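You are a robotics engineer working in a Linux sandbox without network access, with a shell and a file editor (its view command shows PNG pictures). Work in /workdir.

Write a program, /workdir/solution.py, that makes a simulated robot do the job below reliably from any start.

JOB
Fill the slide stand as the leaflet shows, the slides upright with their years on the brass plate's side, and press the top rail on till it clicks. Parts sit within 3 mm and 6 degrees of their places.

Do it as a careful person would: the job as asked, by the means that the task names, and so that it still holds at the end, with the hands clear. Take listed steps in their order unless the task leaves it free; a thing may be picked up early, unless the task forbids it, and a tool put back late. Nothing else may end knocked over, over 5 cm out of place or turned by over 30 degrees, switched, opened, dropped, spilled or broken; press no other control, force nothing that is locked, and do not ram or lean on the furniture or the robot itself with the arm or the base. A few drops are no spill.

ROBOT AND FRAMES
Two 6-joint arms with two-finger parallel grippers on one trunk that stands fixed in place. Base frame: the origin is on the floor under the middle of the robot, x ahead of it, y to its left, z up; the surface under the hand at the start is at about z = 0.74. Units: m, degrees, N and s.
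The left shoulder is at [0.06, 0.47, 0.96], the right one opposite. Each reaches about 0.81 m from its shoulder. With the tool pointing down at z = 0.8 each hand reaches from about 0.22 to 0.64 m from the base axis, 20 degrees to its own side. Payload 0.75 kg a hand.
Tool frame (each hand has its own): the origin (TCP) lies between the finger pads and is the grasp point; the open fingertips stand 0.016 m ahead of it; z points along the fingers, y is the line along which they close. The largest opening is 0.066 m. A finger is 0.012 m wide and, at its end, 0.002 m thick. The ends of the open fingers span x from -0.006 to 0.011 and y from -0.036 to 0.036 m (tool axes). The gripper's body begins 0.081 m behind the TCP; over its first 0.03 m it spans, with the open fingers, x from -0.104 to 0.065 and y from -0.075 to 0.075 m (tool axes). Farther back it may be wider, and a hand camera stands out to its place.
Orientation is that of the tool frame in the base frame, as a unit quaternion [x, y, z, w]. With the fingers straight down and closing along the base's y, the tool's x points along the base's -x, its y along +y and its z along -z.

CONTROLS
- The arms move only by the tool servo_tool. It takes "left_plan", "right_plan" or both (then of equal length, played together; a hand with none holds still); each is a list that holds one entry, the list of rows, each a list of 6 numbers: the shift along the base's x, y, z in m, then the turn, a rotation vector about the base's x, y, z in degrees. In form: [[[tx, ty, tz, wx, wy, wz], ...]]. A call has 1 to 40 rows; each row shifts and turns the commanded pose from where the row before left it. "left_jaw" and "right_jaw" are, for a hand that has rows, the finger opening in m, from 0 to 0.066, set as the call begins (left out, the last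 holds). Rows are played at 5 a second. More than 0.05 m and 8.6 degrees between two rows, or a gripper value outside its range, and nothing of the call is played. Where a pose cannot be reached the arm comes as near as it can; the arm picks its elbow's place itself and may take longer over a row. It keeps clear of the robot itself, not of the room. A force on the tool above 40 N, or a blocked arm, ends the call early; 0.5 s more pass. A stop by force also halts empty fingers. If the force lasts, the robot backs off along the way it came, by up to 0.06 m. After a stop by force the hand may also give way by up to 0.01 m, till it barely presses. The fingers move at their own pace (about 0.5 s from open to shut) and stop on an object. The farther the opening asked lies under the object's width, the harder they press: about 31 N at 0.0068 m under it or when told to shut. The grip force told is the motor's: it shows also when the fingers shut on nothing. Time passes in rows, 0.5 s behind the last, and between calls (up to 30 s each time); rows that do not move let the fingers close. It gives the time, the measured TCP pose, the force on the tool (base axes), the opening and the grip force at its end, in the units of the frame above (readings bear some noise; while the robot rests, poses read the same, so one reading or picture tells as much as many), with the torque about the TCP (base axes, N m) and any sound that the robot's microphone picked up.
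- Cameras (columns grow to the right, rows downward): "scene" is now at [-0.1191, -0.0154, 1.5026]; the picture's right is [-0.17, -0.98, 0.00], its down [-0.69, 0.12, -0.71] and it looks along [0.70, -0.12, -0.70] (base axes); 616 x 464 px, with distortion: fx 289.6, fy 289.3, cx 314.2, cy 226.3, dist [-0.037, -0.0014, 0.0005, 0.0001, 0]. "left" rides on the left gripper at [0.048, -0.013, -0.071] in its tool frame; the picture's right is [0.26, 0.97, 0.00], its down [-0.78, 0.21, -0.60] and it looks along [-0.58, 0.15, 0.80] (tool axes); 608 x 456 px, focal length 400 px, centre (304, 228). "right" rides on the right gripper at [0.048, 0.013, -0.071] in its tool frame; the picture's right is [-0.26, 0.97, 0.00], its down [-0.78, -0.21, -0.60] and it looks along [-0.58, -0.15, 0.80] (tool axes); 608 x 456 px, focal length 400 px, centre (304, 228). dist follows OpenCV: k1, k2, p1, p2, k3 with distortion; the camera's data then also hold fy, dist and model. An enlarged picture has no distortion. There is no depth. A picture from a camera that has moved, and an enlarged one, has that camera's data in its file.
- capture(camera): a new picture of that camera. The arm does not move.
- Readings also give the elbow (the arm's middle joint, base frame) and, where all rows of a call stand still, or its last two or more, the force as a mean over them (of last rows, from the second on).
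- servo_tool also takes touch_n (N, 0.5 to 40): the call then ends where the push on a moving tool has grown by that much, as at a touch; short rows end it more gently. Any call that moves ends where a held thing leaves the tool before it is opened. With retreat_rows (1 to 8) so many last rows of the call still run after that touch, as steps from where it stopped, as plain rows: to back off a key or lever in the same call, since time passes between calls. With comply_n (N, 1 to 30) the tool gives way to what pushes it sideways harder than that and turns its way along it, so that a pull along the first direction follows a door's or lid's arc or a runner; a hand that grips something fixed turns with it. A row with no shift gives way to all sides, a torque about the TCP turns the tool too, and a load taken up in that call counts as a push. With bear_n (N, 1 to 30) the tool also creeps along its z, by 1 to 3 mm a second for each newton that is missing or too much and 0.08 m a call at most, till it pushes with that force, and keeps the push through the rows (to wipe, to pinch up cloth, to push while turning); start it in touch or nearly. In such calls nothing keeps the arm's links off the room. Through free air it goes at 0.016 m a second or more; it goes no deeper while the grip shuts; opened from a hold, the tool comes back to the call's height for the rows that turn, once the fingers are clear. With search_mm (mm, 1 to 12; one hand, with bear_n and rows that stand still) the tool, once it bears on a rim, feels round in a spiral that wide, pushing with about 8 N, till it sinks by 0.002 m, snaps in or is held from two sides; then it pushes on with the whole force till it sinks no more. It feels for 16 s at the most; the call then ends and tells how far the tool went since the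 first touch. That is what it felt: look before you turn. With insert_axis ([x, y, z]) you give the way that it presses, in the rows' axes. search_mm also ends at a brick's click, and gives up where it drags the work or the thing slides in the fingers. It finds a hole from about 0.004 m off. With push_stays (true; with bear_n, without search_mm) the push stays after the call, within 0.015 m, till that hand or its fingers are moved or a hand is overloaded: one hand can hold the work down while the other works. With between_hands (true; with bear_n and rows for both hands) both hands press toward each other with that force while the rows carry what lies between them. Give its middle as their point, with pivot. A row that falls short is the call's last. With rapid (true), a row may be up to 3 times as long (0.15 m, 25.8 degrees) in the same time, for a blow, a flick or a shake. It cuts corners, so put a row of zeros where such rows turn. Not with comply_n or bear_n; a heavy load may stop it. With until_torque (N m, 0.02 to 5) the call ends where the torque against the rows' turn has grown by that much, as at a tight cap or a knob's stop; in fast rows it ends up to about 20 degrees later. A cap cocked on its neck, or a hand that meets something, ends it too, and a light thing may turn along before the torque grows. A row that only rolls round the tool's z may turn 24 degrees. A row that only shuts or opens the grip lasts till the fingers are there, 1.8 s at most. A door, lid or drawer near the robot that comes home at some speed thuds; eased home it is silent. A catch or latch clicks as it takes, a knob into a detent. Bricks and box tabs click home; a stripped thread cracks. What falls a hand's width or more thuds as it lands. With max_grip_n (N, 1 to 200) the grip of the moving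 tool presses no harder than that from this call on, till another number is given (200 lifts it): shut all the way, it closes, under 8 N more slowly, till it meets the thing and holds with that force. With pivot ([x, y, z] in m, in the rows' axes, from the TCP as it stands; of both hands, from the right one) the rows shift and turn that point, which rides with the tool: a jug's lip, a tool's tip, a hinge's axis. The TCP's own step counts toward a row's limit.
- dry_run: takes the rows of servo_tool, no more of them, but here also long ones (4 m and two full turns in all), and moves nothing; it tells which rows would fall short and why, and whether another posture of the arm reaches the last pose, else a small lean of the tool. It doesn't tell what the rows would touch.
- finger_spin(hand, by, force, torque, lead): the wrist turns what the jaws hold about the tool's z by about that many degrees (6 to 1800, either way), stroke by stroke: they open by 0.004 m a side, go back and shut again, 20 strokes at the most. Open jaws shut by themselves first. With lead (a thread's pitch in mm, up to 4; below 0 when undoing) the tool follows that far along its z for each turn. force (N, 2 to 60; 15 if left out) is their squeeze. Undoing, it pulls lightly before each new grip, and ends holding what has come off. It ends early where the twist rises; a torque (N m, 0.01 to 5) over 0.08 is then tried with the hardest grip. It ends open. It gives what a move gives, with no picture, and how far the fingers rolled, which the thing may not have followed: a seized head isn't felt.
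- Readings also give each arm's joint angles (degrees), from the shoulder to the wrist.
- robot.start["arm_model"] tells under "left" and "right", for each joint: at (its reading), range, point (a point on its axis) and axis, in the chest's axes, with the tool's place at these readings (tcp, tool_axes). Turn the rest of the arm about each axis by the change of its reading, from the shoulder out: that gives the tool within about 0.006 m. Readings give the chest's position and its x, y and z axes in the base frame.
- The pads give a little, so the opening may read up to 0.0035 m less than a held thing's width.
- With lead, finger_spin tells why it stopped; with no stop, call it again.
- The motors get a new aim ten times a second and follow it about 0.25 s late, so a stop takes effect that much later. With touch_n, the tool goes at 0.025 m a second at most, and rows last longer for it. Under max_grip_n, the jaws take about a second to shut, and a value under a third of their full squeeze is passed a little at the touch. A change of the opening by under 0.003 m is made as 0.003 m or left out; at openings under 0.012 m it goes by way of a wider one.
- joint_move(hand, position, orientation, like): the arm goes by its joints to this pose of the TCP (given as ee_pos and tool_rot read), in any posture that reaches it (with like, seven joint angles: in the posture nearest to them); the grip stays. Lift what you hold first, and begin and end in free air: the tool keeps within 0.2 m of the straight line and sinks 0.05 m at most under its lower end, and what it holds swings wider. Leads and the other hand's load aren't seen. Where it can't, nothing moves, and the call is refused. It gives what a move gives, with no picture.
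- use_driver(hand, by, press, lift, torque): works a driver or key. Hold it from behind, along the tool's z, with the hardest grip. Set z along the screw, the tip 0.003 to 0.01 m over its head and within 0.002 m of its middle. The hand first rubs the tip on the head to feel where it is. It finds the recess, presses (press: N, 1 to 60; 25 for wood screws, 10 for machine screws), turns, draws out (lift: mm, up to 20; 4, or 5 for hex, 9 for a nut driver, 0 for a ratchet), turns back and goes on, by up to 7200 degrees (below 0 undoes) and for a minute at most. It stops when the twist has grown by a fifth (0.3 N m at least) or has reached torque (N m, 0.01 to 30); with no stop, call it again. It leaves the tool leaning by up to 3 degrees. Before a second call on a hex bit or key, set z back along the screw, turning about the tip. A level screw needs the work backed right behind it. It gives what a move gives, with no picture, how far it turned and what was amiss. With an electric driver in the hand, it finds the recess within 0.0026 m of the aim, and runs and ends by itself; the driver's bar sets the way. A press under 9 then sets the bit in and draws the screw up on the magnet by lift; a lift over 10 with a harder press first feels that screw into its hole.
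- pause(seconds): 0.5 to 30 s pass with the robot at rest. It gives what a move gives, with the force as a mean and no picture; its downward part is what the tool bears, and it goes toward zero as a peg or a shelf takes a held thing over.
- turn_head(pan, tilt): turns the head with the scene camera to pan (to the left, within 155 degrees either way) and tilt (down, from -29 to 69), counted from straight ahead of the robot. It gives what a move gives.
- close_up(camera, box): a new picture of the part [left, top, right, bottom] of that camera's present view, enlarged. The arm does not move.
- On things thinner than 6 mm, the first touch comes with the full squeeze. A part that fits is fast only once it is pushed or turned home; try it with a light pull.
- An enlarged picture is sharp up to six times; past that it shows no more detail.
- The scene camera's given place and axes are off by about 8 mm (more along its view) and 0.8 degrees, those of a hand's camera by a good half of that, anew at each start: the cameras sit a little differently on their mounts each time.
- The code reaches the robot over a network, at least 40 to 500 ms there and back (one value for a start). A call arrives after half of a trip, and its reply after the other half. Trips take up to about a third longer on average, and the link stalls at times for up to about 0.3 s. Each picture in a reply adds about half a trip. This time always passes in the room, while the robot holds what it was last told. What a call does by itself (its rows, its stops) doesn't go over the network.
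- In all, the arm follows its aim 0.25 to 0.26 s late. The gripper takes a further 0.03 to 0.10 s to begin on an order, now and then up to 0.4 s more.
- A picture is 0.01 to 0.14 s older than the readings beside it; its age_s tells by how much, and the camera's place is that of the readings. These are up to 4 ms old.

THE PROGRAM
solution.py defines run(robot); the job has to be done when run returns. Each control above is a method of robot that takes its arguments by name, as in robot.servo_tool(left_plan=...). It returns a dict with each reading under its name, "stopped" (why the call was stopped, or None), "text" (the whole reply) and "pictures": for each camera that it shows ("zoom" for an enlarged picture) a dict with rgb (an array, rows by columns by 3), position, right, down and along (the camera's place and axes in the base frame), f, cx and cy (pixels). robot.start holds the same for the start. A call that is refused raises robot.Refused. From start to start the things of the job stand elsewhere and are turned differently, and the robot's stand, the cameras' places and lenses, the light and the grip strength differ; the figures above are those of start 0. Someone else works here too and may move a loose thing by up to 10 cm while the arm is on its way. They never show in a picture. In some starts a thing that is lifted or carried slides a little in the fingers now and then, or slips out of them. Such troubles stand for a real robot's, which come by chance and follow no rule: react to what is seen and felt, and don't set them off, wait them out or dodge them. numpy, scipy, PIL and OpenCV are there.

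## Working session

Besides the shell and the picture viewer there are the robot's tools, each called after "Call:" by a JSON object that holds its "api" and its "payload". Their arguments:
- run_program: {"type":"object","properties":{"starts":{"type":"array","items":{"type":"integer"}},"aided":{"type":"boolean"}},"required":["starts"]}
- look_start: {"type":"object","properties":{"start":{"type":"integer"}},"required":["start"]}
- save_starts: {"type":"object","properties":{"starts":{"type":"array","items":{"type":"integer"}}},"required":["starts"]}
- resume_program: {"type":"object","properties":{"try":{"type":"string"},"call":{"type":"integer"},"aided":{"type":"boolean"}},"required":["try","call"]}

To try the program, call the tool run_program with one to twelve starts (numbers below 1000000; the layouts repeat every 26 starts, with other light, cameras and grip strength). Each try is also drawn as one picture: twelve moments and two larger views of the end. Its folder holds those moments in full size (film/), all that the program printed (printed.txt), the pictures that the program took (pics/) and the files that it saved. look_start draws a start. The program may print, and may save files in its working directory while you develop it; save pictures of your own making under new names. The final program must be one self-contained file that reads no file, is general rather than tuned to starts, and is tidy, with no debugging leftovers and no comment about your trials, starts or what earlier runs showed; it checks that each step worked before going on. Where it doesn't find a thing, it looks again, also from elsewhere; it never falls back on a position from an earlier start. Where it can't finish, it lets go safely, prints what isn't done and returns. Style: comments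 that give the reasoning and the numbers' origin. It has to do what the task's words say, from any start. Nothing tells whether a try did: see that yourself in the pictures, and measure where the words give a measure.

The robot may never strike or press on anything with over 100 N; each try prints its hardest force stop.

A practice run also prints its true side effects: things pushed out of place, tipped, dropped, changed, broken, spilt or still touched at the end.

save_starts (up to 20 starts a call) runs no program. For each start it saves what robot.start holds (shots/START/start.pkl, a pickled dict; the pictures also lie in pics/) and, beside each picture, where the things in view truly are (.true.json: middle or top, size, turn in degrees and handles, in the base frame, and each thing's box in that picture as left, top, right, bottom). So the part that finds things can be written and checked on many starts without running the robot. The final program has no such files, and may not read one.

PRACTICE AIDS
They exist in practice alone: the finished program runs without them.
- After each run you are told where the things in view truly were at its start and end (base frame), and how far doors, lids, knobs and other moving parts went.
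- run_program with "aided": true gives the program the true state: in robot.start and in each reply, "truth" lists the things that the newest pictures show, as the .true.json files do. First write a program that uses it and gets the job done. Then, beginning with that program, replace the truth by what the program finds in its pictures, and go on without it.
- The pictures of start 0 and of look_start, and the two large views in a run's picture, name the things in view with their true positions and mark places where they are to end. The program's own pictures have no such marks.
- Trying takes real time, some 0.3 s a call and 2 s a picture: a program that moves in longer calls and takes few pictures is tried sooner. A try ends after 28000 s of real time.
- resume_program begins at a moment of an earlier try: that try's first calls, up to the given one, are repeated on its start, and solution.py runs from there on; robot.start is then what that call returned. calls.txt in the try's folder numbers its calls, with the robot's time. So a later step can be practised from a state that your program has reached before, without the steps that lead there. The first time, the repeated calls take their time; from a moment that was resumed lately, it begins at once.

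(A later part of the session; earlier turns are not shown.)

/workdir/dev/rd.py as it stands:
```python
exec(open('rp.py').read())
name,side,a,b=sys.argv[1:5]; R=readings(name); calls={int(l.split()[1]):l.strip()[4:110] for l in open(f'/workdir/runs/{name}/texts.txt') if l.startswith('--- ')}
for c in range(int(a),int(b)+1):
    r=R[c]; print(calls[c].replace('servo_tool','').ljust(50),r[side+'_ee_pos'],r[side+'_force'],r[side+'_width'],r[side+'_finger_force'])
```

```bash
cd /workdir; awk '$1>=190' runs/023_start126/log.txt | grep -v "survey \|locate stand\|ov.* rail rail" | sed 's/holder \[[^]]*\] -*[0-9]* //g' | cut -c1-150; cd dev; python3 rd.py 023_start126 right 203 210 | cut -c1-130;  python3 rd.py 023_start126 right 229 232 | cut -c1-130; python3 rd.py 023_start126 right 341 344 | cut -c1-130
```

```text
   SOUND 110 heard: thud
192 ov91 seated purple 0.93/56 [-0.   0.1  0.2  0.1 -0.1  0.1]
192 cap right (array([0.003, 0.   , 0.02 ]), array([ 0.,  0., -1.]))
195 ov92 locate rail 1.00/77 [ 3.7  1.3 -3.1 -0.1 -1.8  0.1]
197 ov93 locate rail 0.58/98 [ 2.6  2.5  3.  -0.1 -1.2 -0.3]
205 felt 1.731
   STOP 209 stopped in row 5 (right hand): the held thing left the tool; the commanded pose is now the measured one
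209 Setback: the rail slipped out of the fingers.
217 surveyed stand [ 0.405 -0.116] -146 rail [0.345 0.054] 63 | truth stand [ 0.389 -0.125] -147 rail [0.332 0.047] 62
217 cap right (array([0.001, 0.   , 0.02 ]), array([ 0.17,  0.  , -0.98]))
219 ov98 locate rail 1.00/63 [-1.9 -1.4 -4.3 -0.  -0.3  0.6]
221 ov99 locate rail 1.00/79 [-0.4  0.3  1.6 -0.   0.9  0.1]
228 felt 4.525
   STOP 232 stopped in row 6 (right hand): the held thing left the tool; the commanded pose is now the measured one
232 Setback: the rail slipped out of the fingers.
280 Setback: the rail is nowhere to be seen.
298 surveyed stand [ 0.405 -0.116] -146 rail [ 0.508 -0.147] -84 | truth stand [ 0.389 -0.125] -147 rail [0.36  0.034] 65
298 cap right (array([-0.007,  0.   ,  0.017]), array([-0.5 ,  0.  , -0.87]))
301 ov135 locate rail 0.03/64 [ 0.   2.8  0.1  0.  -0.  -0.2]
301 Setback: the rail is not where it was.
327 surveyed stand [ 0.405 -0.116] -146 rail [0.384 0.047] -115 | truth stand [ 0.389 -0.125] -147 rail [0.36  0.034] 65
327 cap right (array([-0.001,  0.   ,  0.02 ]), array([-0.17,  0.  , -0.98]))
330 ov149 locate rail 0.83/69 [-1.4 -6.8 -1.3 -0.  -2.6 -1. ]
332 ov150 locate rail 0.80/85 [-0.7 -3.8 -1.6 -0.  -1.2 -0.4]
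340 felt 3.167
   STOP 344 stopped in row 5 (right hand): the held thing left the tool; the commanded pose is now the measured one
344 Setback: the rail slipped out of the fingers.
352 surveyed stand [ 0.405 -0.116] -146 rail [0.397 0.039] 64 | truth stand [ 0.389 -0.125] -147 rail [0.383 0.031] 63
352 cap right (array([0.016, 0.   , 0.02 ]), array([ 0.17,  0.  , -0.98]))
354 ov155 locate rail 0.84/56 [ 4.8 -6.1 -1.  -0.1  0.2  0.5]
356 ov156 locate rail 0.79/78 [-5.9 -2.2  4.1 -0.   3.  -0.4]
364 felt 0.34
373 rail [ 0.8  2.7 39.1  1.2 -1.1  0.7]
378 rail over [-0.4 -1.1 13.1  0.8 -0.3 -0.4]
384 rail on [ 2.7  1.6  7.2  1.7 -0.2  0.3]
391 rail over [-0.7  0.8 10.8  0.6  0.  -0.2]
399 rail on [ 1.7  0.1  7.3  0.9 -0.2 -0.1]
405 rail over [ 0.8  1.1 12.6  1.6 -0.6 -0.1]
411 rail on [ 2.1  0.8  7.4  0.8 -0.2  0.2]
418 rail over [ 0.8 -0.1  8.7  0.5 -1.   0.1]
424 rail on [ 2.3  0.6  7.4  1.  -0.3  0.2]
431 rail over [-2.9 -0.6  7.9  0.7 -0.1 -0. ]
438 rail over [ 0.4 -1.   9.9  1.1 -0.6  0.2]
445 rail on [ 2.9  1.8  7.5  0.2 -0.3  0. ]
445 Setback: the rail does not go over the posts.
468 surveyed stand [ 0.405 -0.116] -146 rail [0.407 0.06 ] 63 | truth stand [ 0.389 -0.124] -147 rail [0.383 0.031] 63
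468 shove stand right x 0.033 z-axis [-0.5   0.   -0.87] y-axis [-0. -1.  0.] 12/12 [ 0.4048 -0.1161] -146 -> [ 0.5698 -0.1011] -71
477 dragged [ 0.573 -0.113] -73
486 surveyed stand [ 0.573 -0.106] -72 rail [0.398 0.04 ] -117 | truth stand [ 0.389 -0.124] -147 rail [0.383 0.031] 63
486 Not done: the rail is not on.
DONE calls 486 cpu 184
203  {'right_plan': 3}                             [0.3066 0.0124 0.7616] [ 0.4 -0.2  4. ] 0.0661 0.1
204  {'right_plan': 3}                             [0.3064 0.0119 0.7584] [0.  0.5 4.1] 0.0661 0.1
205  {'right_plan': 3}                             [0.3065 0.012  0.7575] [-2.1 -2.6 11. ] 0.0661 0.0
206  {'right_plan': 3}                             [0.3055 0.0101 0.7579] [ 5.3  9.8 -7.6] 0.0661 0.0
207  {'right_plan': 3, 'right_jaw': 0.0}           [0.3044 0.0105 0.7591] [ 8.2 16.9 -1.5] 0.0202 32.6
208  {'right_plan': 4}                             [0.3039 0.0093 0.7757] [ 0.8  0.  -8.3] 0.0202 32.8
209  {'right_plan': 14}                            [0.3061 0.0139 0.8904] [3.6 6.7 2.2] 0.0 23.9
210  {'right_plan': 3, 'right_jaw': 0.045}         [0.306  0.0136 0.8904] [-2.6 -4.1 -0.8] 0.0446 0.0
229  {'right_plan': 3}                             [0.3301 0.0543 0.7618] [ 0.4  0.2 -6.8] 0.0655 0.1
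230  {'right_plan': 3, 'right_jaw': 0.0}           [0.3303 0.0541 0.763 ] [-1.1 -0.9 -0.9] 0.0202 33.1
231  {'right_plan': 4}                             [0.33   0.0531 0.7785] [ 0.6  2.5 -9.3] 0.0202 33.0
232  {'right_plan': 15}                            [0.3313 0.0539 0.9154] [0.3 2.3 0.8] 0.0 22.7
341  {'right_plan': 3}                             [0.362  0.0505 0.76  ] [13.6 22.3 -8.3] 0.0657 0.0
342  {'right_plan': 3, 'right_jaw': 0.0}           [0.3625 0.0495 0.7604] [12.5 22.7 -2.1] 0.0171 32.7
343  {'right_plan': 4}                             [0.3619 0.0476 0.776 ] [ 1.   0.9 -8.3] 0.0169 32.6
344  {'right_plan': 16}                            [0.3642 0.0497 0.8917] [ 8.6 12.8  1.9] 0.0 25.7
```

```bash
cd /workdir; for s in 127 125; do echo == $s; awk '$1>=165' runs/023_start$s/log.txt | grep -v "survey \|locate stand\|ov.* rail rail\|held\|press\| over \| in " | sed 's/holder \[[^]]*\] -*[0-9]* //g; s/stand \[[^]]*\] -*[0-9]* //g' | cut -c1-170; done
```

```text
== 127
   SOUND 148 heard: thud
169 ov82 seated green 1.00/57 [ 0.5 -0.1  0.4  0.7  0.1 -0. ]
169 slide white right (array([0.   , 0.001, 0.013]), array([ 0.  ,  0.17, -0.98])) 0.049
171 ov83 locate holder 0.88/236 [-0.1  0.5 -1.1 -0.  -0.1 -0. ]
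173 ov84 locate holder 0.90/325 [ 0.1 -0.  -0.7  0.1 -0.1 -0.2]
173 ov85 slide white 0.89/130 [ 0.  -0.1  0.2 -0.  -0.  -0. ]
186 ov93 seated white 1.00/56 [-0.2  0.3 -0.1  0.7 -0.   0.1]
186 slide purple left (array([ 0.   , -0.001,  0.013]), array([ 0.  ,  0.34, -0.94])) 0.02
189 ov94 locate holder 0.93/263 [ 1.1 -0.3 -0.   0.3 -0.5 -0.3]
191 ov95 locate holder 0.85/318 [ 0.6 -0.1  0.2 -0.  -0.2 -0.3]
191 ov96 slide purple 0.99/156 [ 0.  -0.   0.2  0.4 -0.   0.1]
210 ov106 seated purple 0.98/59 [ 0.4  0.3  0.4  0.2 -0.1  0.2]
210 Setback: the rail cannot be slid to where it is needed.
228 surveyed rail [ 0.675 -0.235] 87 | truth rail [ 0.673 -0.304] 85
228 shove rail right x -0.083 z-axis [ 0.   -0.28 -0.96] y-axis [-0.   -0.96  0.28] 6/6 [ 0.6753 -0.2347] 87 -> [ 0.6453 -0.2047] 49
231 ov117 locate rail 0.53/38 [-4.4  7.6 -4.5  0.   1.  -1.1]
231 Setback: the rail is not where it was.
251 surveyed rail [ 0.676 -0.236] 87 | truth rail [ 0.673 -0.304] 85
251 shove rail right x -0.083 z-axis [ 0.   -0.28 -0.96] y-axis [-0.   -0.96  0.28] 6/6 [ 0.6764 -0.2359] 87 -> [ 0.6464 -0.2059] 49
254 ov128 locate rail 0.51/37 [-2.9  9.3 -4.7  0.   0.8 -1.1]
254 Setback: the rail is not where it was.
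274 surveyed rail [ 0.675 -0.234] 87 | truth rail [ 0.673 -0.304] 85
274 shove rail right x -0.083 z-axis [ 0.   -0.28 -0.96] y-axis [-0.   -0.96  0.28] 6/6 [ 0.6746 -0.2339] 87 -> [ 0.6446 -0.2039] 49
277 ov139 locate rail 0.54/39 [-6.9  7.3 -4.3  0.   1.7 -0.9]
277 Setback: the rail is not where it was.
297 surveyed rail [ 0.674 -0.233] 87 | truth rail [ 0.673 -0.304] 85
297 shove rail right x -0.083 z-axis [ 0.   -0.28 -0.96] y-axis [-0.   -0.96  0.28] 6/6 [ 0.674  -0.2332] 87 -> [ 0.644  -0.2032] 49
300 ov150 locate rail 0.66/53 [-4.3  6.4 -5.9 -0.   0.9 -1. ]
302 ov151 locate rail 0.68/72 [-5.4  0.1  1.   0.  -0.8  0.1]
310 felt 1.547
313 dragged [ 0.646 -0.203] 50
334 surveyed rail [ 0.622 -0.198] 51 | truth rail [ 0.618 -0.261] 48
334 cap right (array([0.012, 0.   , 0.02 ]), array([ 0.5 ,  0.  , -0.87]))
337 ov162 locate rail 0.30/54 [ 3.9 -0.5  3.9  0.  -2.3 -0.3]
337 Setback: the rail is not where it was.
357 surveyed rail [ 0.621 -0.197] -129 | truth rail [ 0.618 -0.261] 48
357 cap right (array([ 0.001, -0.   ,  0.02 ]), array([-0.34,  0.  , -0.94]))
360 ov173 locate rail 0.25/57 [-0.9  3.5  4.1  0.   1.2  0.8]
360 Setback: the rail is not where it was.
380 surveyed rail [ 0.621 -0.197] -129 | truth rail [ 0.618 -0.261] 48
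380 shove stand right x -0.033 z-axis [ 0.  0. -1.] y-axis [-0. -1.  0.] 11/11 [ 0.3463 -0.0617] -175 -> [ 0.3913 -0.0617] -100
388 dragged [ 0.393 -0.065] -104
409 surveyed rail [ 0.622 -0.198] -129 | truth rail [ 0.618 -0.261] 48
409 shove stand right x 0.033 z-axis [ 0.  0. -1.] y-axis [0. 1. 0.] 6/6 [ 0.3901 -0.0649] -112 -> [ 0.4201 -0.0199] -75
417 dragged [ 0.43  -0.035] -78
438 surveyed rail [ 0.622 -0.199] 51 | truth rail [ 0.618 -0.261] 48
439 Not done: the rail is not on.
DONE calls 439 cpu 215
== 125
   SOUND 75 heard: thud
165 ov83 locate holder 0.78/303 [ 0.1 -0.2 -0.1 -0.1 -0.1 -0.1]
165 ov84 slide purple 0.84/134 [ 0.2 -0.   0.2  0.1  0.  -0. ]
178 ov92 seated purple 1.00/57 [-0.5 -0.   0.1  0.2  0.1  0.3]
178 shove rail left x 0.043 z-axis [-0.5  -0.24 -0.83] y-axis [-0.   -0.96  0.28] 2/4 [0.58   0.0042] 106 -> [0.575  0.0192] 108
180 ov93 locate rail 0.70/50 [ 3.2  5.9 -1.2  0.  -1.1  0.2]
183 ov94 locate rail 0.00/60 [0. 0. 0. 0. 0. 0.]
183 Setback: the rail is not where it was.
203 surveyed rail [0.618 0.05 ] 107 | truth rail [0.642 0.049] 107
203 Setback: the rail cannot be slid to where it is needed.
221 surveyed rail [0.618 0.051] 107 | truth rail [0.642 0.049] 107
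221 Setback: the rail cannot be slid to where it is needed.
239 surveyed rail [0.618 0.051] 107 | truth rail [0.642 0.049] 107
239 Setback: the rail cannot be slid to where it is needed.
257 surveyed rail [0.618 0.05 ] -73 | truth rail [0.642 0.049] 107
257 shove rail left x -0.043 z-axis [ 0.5   0.24 -0.83] y-axis [0.   0.96 0.28] 2/5 [0.6185 0.0499] -73 -> [0.6035 0.0499] -68
259 ov135 locate rail 1.00/52 [-0.8 -0.9  1.7 -0.  -1.  -0.2]
261 ov136 locate rail 1.00/61 [-0.4  0.3 -0.7 -0.  -0.3 -0.2]
269 felt 1.035
272 dragged [0.606 0.051] -68
293 surveyed rail [0.607 0.051] 111 | truth rail [0.629 0.049] 111
293 Setback: the rail cannot be slid to where it is needed.
311 surveyed rail [0.608 0.048] 111 | truth rail [0.629 0.049] 111
311 shove rail left x 0.006 z-axis [-0.71 -0.19 -0.68] y-axis [-0.   -0.96  0.28] 2/3 [0.6081 0.0476] 111 -> [0.5931 0.0526] 114
313 ov157 locate rail 0.98/45 [ 1.8  3.4  2.7  0.1 -0.5 -0.4]
315 ov158 locate rail 0.93/56 [ 0.5  0.2 -0.2  0.   0.   0.3]
323 felt -0.04
326 dragged [0.597 0.053] 114
347 surveyed rail [0.595 0.057] 114 | truth rail [0.616 0.056] 113
347 shove rail left x 0.08 z-axis [-0.26  0.   -0.97] y-axis [-0. -1.  0.] 3/3 [0.5952 0.0567] 114 -> [0.5652 0.0417] 121
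349 ov169 locate rail 1.00/82 [ 1.7 -0.6 -5.6 -0.1  1.5 -0.1]
351 ov170 locate rail 0.96/91 [ 0.5  0.3  2.3 -0.  -0.4 -0.1]
360 felt 2.748
363 dragged [0.564 0.041] 121
384 surveyed rail [0.565 0.043] 122 | truth rail [0.586 0.04 ] 121
384 cap left (array([ 0.018, -0.   ,  0.02 ]), array([-0.5 ,  0.  , -0.87]))
386 ov181 locate rail 1.00/63 [-5.4  1.3 -3.6 -0.1  0.4 -0.4]
389 ov182 locate rail 1.00/78 [-0.3 -0.2  2.5  0.  -0.6  0.1]
398 felt 2.425
407 rail [ 7.8  8.1 39.5  0.8 -0.1  0.1]
422 rail on [-0.4  0.7  2.   0.1  0.1  0.3]
   SOUND 428 heard: snap
433 shove stand left x -0.006 z-axis [ 0.26 -0.   -0.97] y-axis [-0. -1.  0.] 7/7 [0.343  0.0818] -19 -> [ 0.373  -0.0082] -4
441 dragged [0.381 0.004] -3
449 surveyed | truth rail [0.412 0.001] 176
449 The stand is filled and the rail has clicked on.
DONE calls 449 cpu 219
```

```bash
cd /workdir; grep "survey " runs/023_start127/log.txt | awk '$1<230' | cut -c1-90; grep "survey " runs/023_start125/log.txt | awk '$1>183 && $1<204' | cut -c1-90;  grep "survey " runs/023_start126/log.txt | awk '$1>233 && $1<300' | cut -c1-90; grep -m2 surveyed runs/023_start127/log.txt | cut -c1-220
```

```text
  8 ov0 survey stand 0.90/420 [ 1.   1.6  2.8 -0.3  0.3  2.7]
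  9 ov1 survey holder 0.85/171 [ 5.4  3.5  3.1 -0.4 -0.1 -1.1]
 10 ov2 survey holder 0.76/163 [ 2.4  6.8  5.  -0.3  0.3 -2.3]
 11 ov3 survey rail 0.89/73 [-3.1  2.4  5.2 -0.   0.1  2.1]
 12 ov4 survey rail 0.41/74 [-8.6 -0.9  1.8 -0.  -0.3 -7.7]
 13 ov5 survey rail 0.26/73 [10.3 -1.6  5.  -0.   0.1  2.1]
 17 ov6 survey rail 0.39/131 [ 0.6  4.4 -4.3  3.6 -0.6  3.2]
 18 ov7 survey rail 0.16/91 [-6.4 -3.2 15.2 -0.1  1.1  5.2]
 19 ov8 survey rail 0.25/112 [-7.6  8.2  5.9  2.   0.2  2.1]
 23 ov9 survey rail 0.90/153 [-23.4  -9.1  -6.8  -1.6  -1.7   0.1]
 38 ov12 survey stand 0.94/389 [-2.3 -0.1  4.  -0.4 -0.3 -1.9]
 39 ov13 survey holder 0.85/171 [ 5.2  3.6  3.3 -0.3 -0.2 -1.1]
 40 ov14 survey holder 0.77/163 [ 2.4  6.8  5.  -0.3  0.3 -2.3]
 41 ov15 survey rail 0.90/73 [-2.6  3.7  6.3 -0.   0.   2.2]
 42 ov16 survey rail 0.43/74 [-8.9 -4.9 -1.6 -0.  -0.1 -7.8]
 43 ov17 survey rail 0.37/76 [-15.6  -9.   10.1   0.1  -0.3  -5.1]
 47 ov18 survey rail 0.38/133 [ 1.3  6.3 -2.8  2.9 -1.   4.4]
 48 ov19 survey rail 0.17/93 [-6.4 -2.8 15.1  0.1  1.1  5.4]
 49 ov20 survey rail 0.13/109 [ 10.2   0.6 -11.2   1.6  -1.1   1.4]
 53 ov21 survey rail 0.92/153 [-23.1  -9.5  -6.9  -1.5  -1.7   0.1]
 68 ov24 survey stand 0.84/270 [ 3.3  4.   0.8 -0.3 -0.4  0.9]
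 69 ov25 survey holder 0.86/171 [ 5.1  3.6  3.4 -0.3 -0.1 -1.1]
 70 ov26 survey holder 0.74/163 [ 2.2  6.7  4.8 -0.3  0.3 -2.3]
 71 ov27 survey rail 0.85/73 [-3.2  2.   4.8 -0.   0.1  2.1]
 72 ov28 survey rail 0.39/94 [ 2.7  0.  -0.1  0.1  0.2 10.8]
 73 ov29 survey rail 0.42/74 [-8.9 -5.2 -1.8 -0.  -0.2 -7.8]
 77 ov30 survey rail 0.36/134 [ 2.5  9.9 -1.2  1.5 -1.5  6.8]
 78 ov31 survey rail 0.17/93 [-6.5 -2.8 15.2  0.1  1.1  5.4]
 79 ov32 survey rail 0.25/112 [-5.1  5.2  9.4  3.5 -0.3 -0.2]
 83 ov33 survey rail 0.50/132 [-0.1  0.4 -6.3  0.6 -0.5  0.3]
 84 ov34 survey rail 0.91/153 [-23.6  -9.2  -7.   -1.5  -1.7   0.1]
213 ov107 survey stand 0.67/522 [-0.8  4.3  1.  -0.2 -0.3  0.9]
214 ov108 survey holder 0.89/170 [-0.8 -1.2  2.5 -0.5 -0.2 -1.2]
215 ov109 survey holder 0.92/165 [ 4.1  2.4  5.5 -0.3  0.2  1.7]
216 ov110 survey rail 0.92/73 [-2.6  3.8  6.4 -0.  -0.   2.2]
217 ov111 survey rail 0.41/74 [-9.1 -8.  -4.  -0.  -0.2 -7.8]
218 ov112 survey rail 0.42/84 [-21.6   1.5 -16.7  -0.   -0.1  -2.1]
222 ov113 survey rail 0.40/131 [ 2.5  1.7 -5.3  4.5 -0.3  3. ]
223 ov114 survey rail 0.19/95 [-7.8 -2.3 11.3  1.7  2.   6.5]
224 ov115 survey rail 0.00/86 [0. 0. 0. 0. 0. 0.]
228 ov116 survey rail 0.92/153 [-13.5  -8.8  -6.1  -1.5  -1.5   0.1]
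188 ov95 survey stand 0.80/596 [11.   1.7  6.7 -0.3  0.7 15.9]
189 ov96 survey holder 1.00/123 [ 3.5  4.5  5.3 -0.6 -0.5 -0.7]
190 ov97 survey holder 0.73/130 [ 2.1  2.6  4.4 -0.4  0.3  1.3]
191 ov98 survey rail 0.94/79 [ 2.4  2.6  7.6  0.   0.2 -0.8]
192 ov99 survey rail 0.55/89 [-22.  -23.9  11.4  -0.   -0.2  -1.3]
193 ov100 survey rail 0.31/88 [ 2.8 -1.3  0.9  0.  -0.1  1.7]
197 ov101 survey rail 0.15/121 [ 3.6 -3.4 10.3 -0.5  1.   4.2]
198 ov102 survey rail 0.31/81 [-5.5 22.3  7.5 -0.2 -3.7 10.5]
199 ov103 survey rail 0.42/105 [ 7.1 39.3 33.8 -0.3  0.8 -2. ]
203 ov104 survey rail 0.90/110 [-0.4 -2.1  3.5  0.1 -0.   1. ]
237 ov100 survey stand 0.89/623 [ 12.8 -12.6 -16.7   0.8  -0.1  -2.1]
238 ov101 survey holder 0.80/143 [  0.6 -14.7 -10.7   0.9  -0.8  -0.1]
239 ov102 survey holder 0.99/141 [  0.4 -15.1 -13.8   1.6  -0.3   1.8]
240 ov103 survey rail 0.75/101 [ 14.5  -8.7 -13.7  -0.5  -0.4   4.9]
241 ov104 survey rail 0.37/92 [ 6.2 -3.1  2.1 -0.   0.2  4. ]
242 ov105 survey rail 0.42/85 [ 4.5  7.2 28.3 -0.1 -0.6 -4.5]
246 ov106 survey rail 0.50/90 [ 1.9 -2.6 20.  -0.8 -4.  -4.1]
247 ov107 survey rail 0.32/120 [-16.6   6.2  -5.6  -0.8  -3.7   0. ]
248 ov108 survey rail 0.59/64 [-11.9  11.8  -2.4  -1.    0.2  -2.3]
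252 ov109 survey rail 0.45/159 [ 3.5 -1.4 -7.8 -1.8 -0.2 -3. ]
253 ov110 survey rail 0.56/137 [11.9  0.8 -3.6 -2.3 -1.5  1.3]
254 ov111 survey rail 0.75/72 [-49.    8.1   9.9  -2.2  -2.1  -2.5]
258 ov112 survey rail 0.67/103 [-2.8 -5.1  9.5 -1.6 -0.5  1.2]
259 ov113 survey rail 0.22/107 [ 0.3 -3.9 -7.1 -0.6  0.   4.9]
260 ov114 survey rail 0.36/116 [  1.9 -13.5  14.3   0.3  -0.    0.6]
265 ov115 survey rail 0.54/123 [-3.7  0.8 67.8 -4.1 -4.9 -4.8]
266 ov116 survey rail 0.30/120 [ -1.1 -12.9  11.2  -2.2   2.2  -0.5]
267 ov117 survey rail 0.23/115 [ 0.5 -0.6  4.1  0.9 -0.3 -1.1]
271 ov118 survey rail 0.69/72 [-34.1  -8.5  15.7   7.    0.4  -1.2]
272 ov119 survey rail 0.42/110 [ -5.7 -15.   -5.9  -0.8   0.   -1.8]
273 ov120 survey rail 0.19/104 [-2.6 -2.3 -2.6  0.1  0.4 -1.1]
277 ov121 survey rail 0.74/62 [36.6 -7.  -1.4 -5.1 -0.  -0.1]
278 ov122 survey rail 0.49/100 [16.  12.7 -8.2 -0.   1.9  4.9]
279 ov123 survey rail 0.43/127 [ 2.4  7.6  3.   0.2 -0.6 -1.2]
282 ov124 survey stand 0.89/623 [ 12.8 -12.6 -16.6   0.8  -0.1  -2.1]
283 ov125 survey holder 0.82/143 [  0.5 -14.4 -10.5   0.9  -0.8  -0.1]
284 ov126 survey holder 0.99/141 [  0.4 -15.2 -13.9   1.6  -0.3   1.8]
285 ov127 survey rail 0.75/101 [ 14.5  -8.8 -13.7  -0.5  -0.4   4.9]
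286 ov128 survey rail 0.37/91 [5.8 1.2 7.6 0.  0.6 3.7]
287 ov129 survey rail 0.40/84 [13.2 12.1 22.1  0.1  0.5 -3.5]
291 ov130 survey rail 0.52/89 [ 2.1 -2.4 19.2  0.5 -4.5 -4.2]
292 ov131 survey rail 0.33/111 [-15.3   8.1  -8.3  -0.7  -3.5  -3.8]
293 ov132 survey rail 0.60/63 [-9.9 12.2 -4.3 -1.3  0.6 -2.1]
297 ov133 survey rail 0.45/161 [ 2.4 -1.2 -8.5 -1.8  0.2 -3. ]
298 ov134 survey rail 0.67/147 [-23.2  -0.6 -27.8  -2.1   2.2  -0.4]
 23 surveyed stand [ 0.418 -0.025] -73 holder [0.441 0.228] -125 holder [ 0.502 -0.319] -66 rail [ 0.72 -0.27] 88 | truth stand [ 0.427 -0.034] -74 rail [ 0.673 -0.304] 85
 53 surveyed stand [ 0.379 -0.052] -146 holder [0.441 0.228] -125 holder [ 0.502 -0.319] -66 rail [ 0.72  -0.271] 89 | truth stand [ 0.388 -0.06 ] -147 rail [ 0.673 -0.304] 85
```

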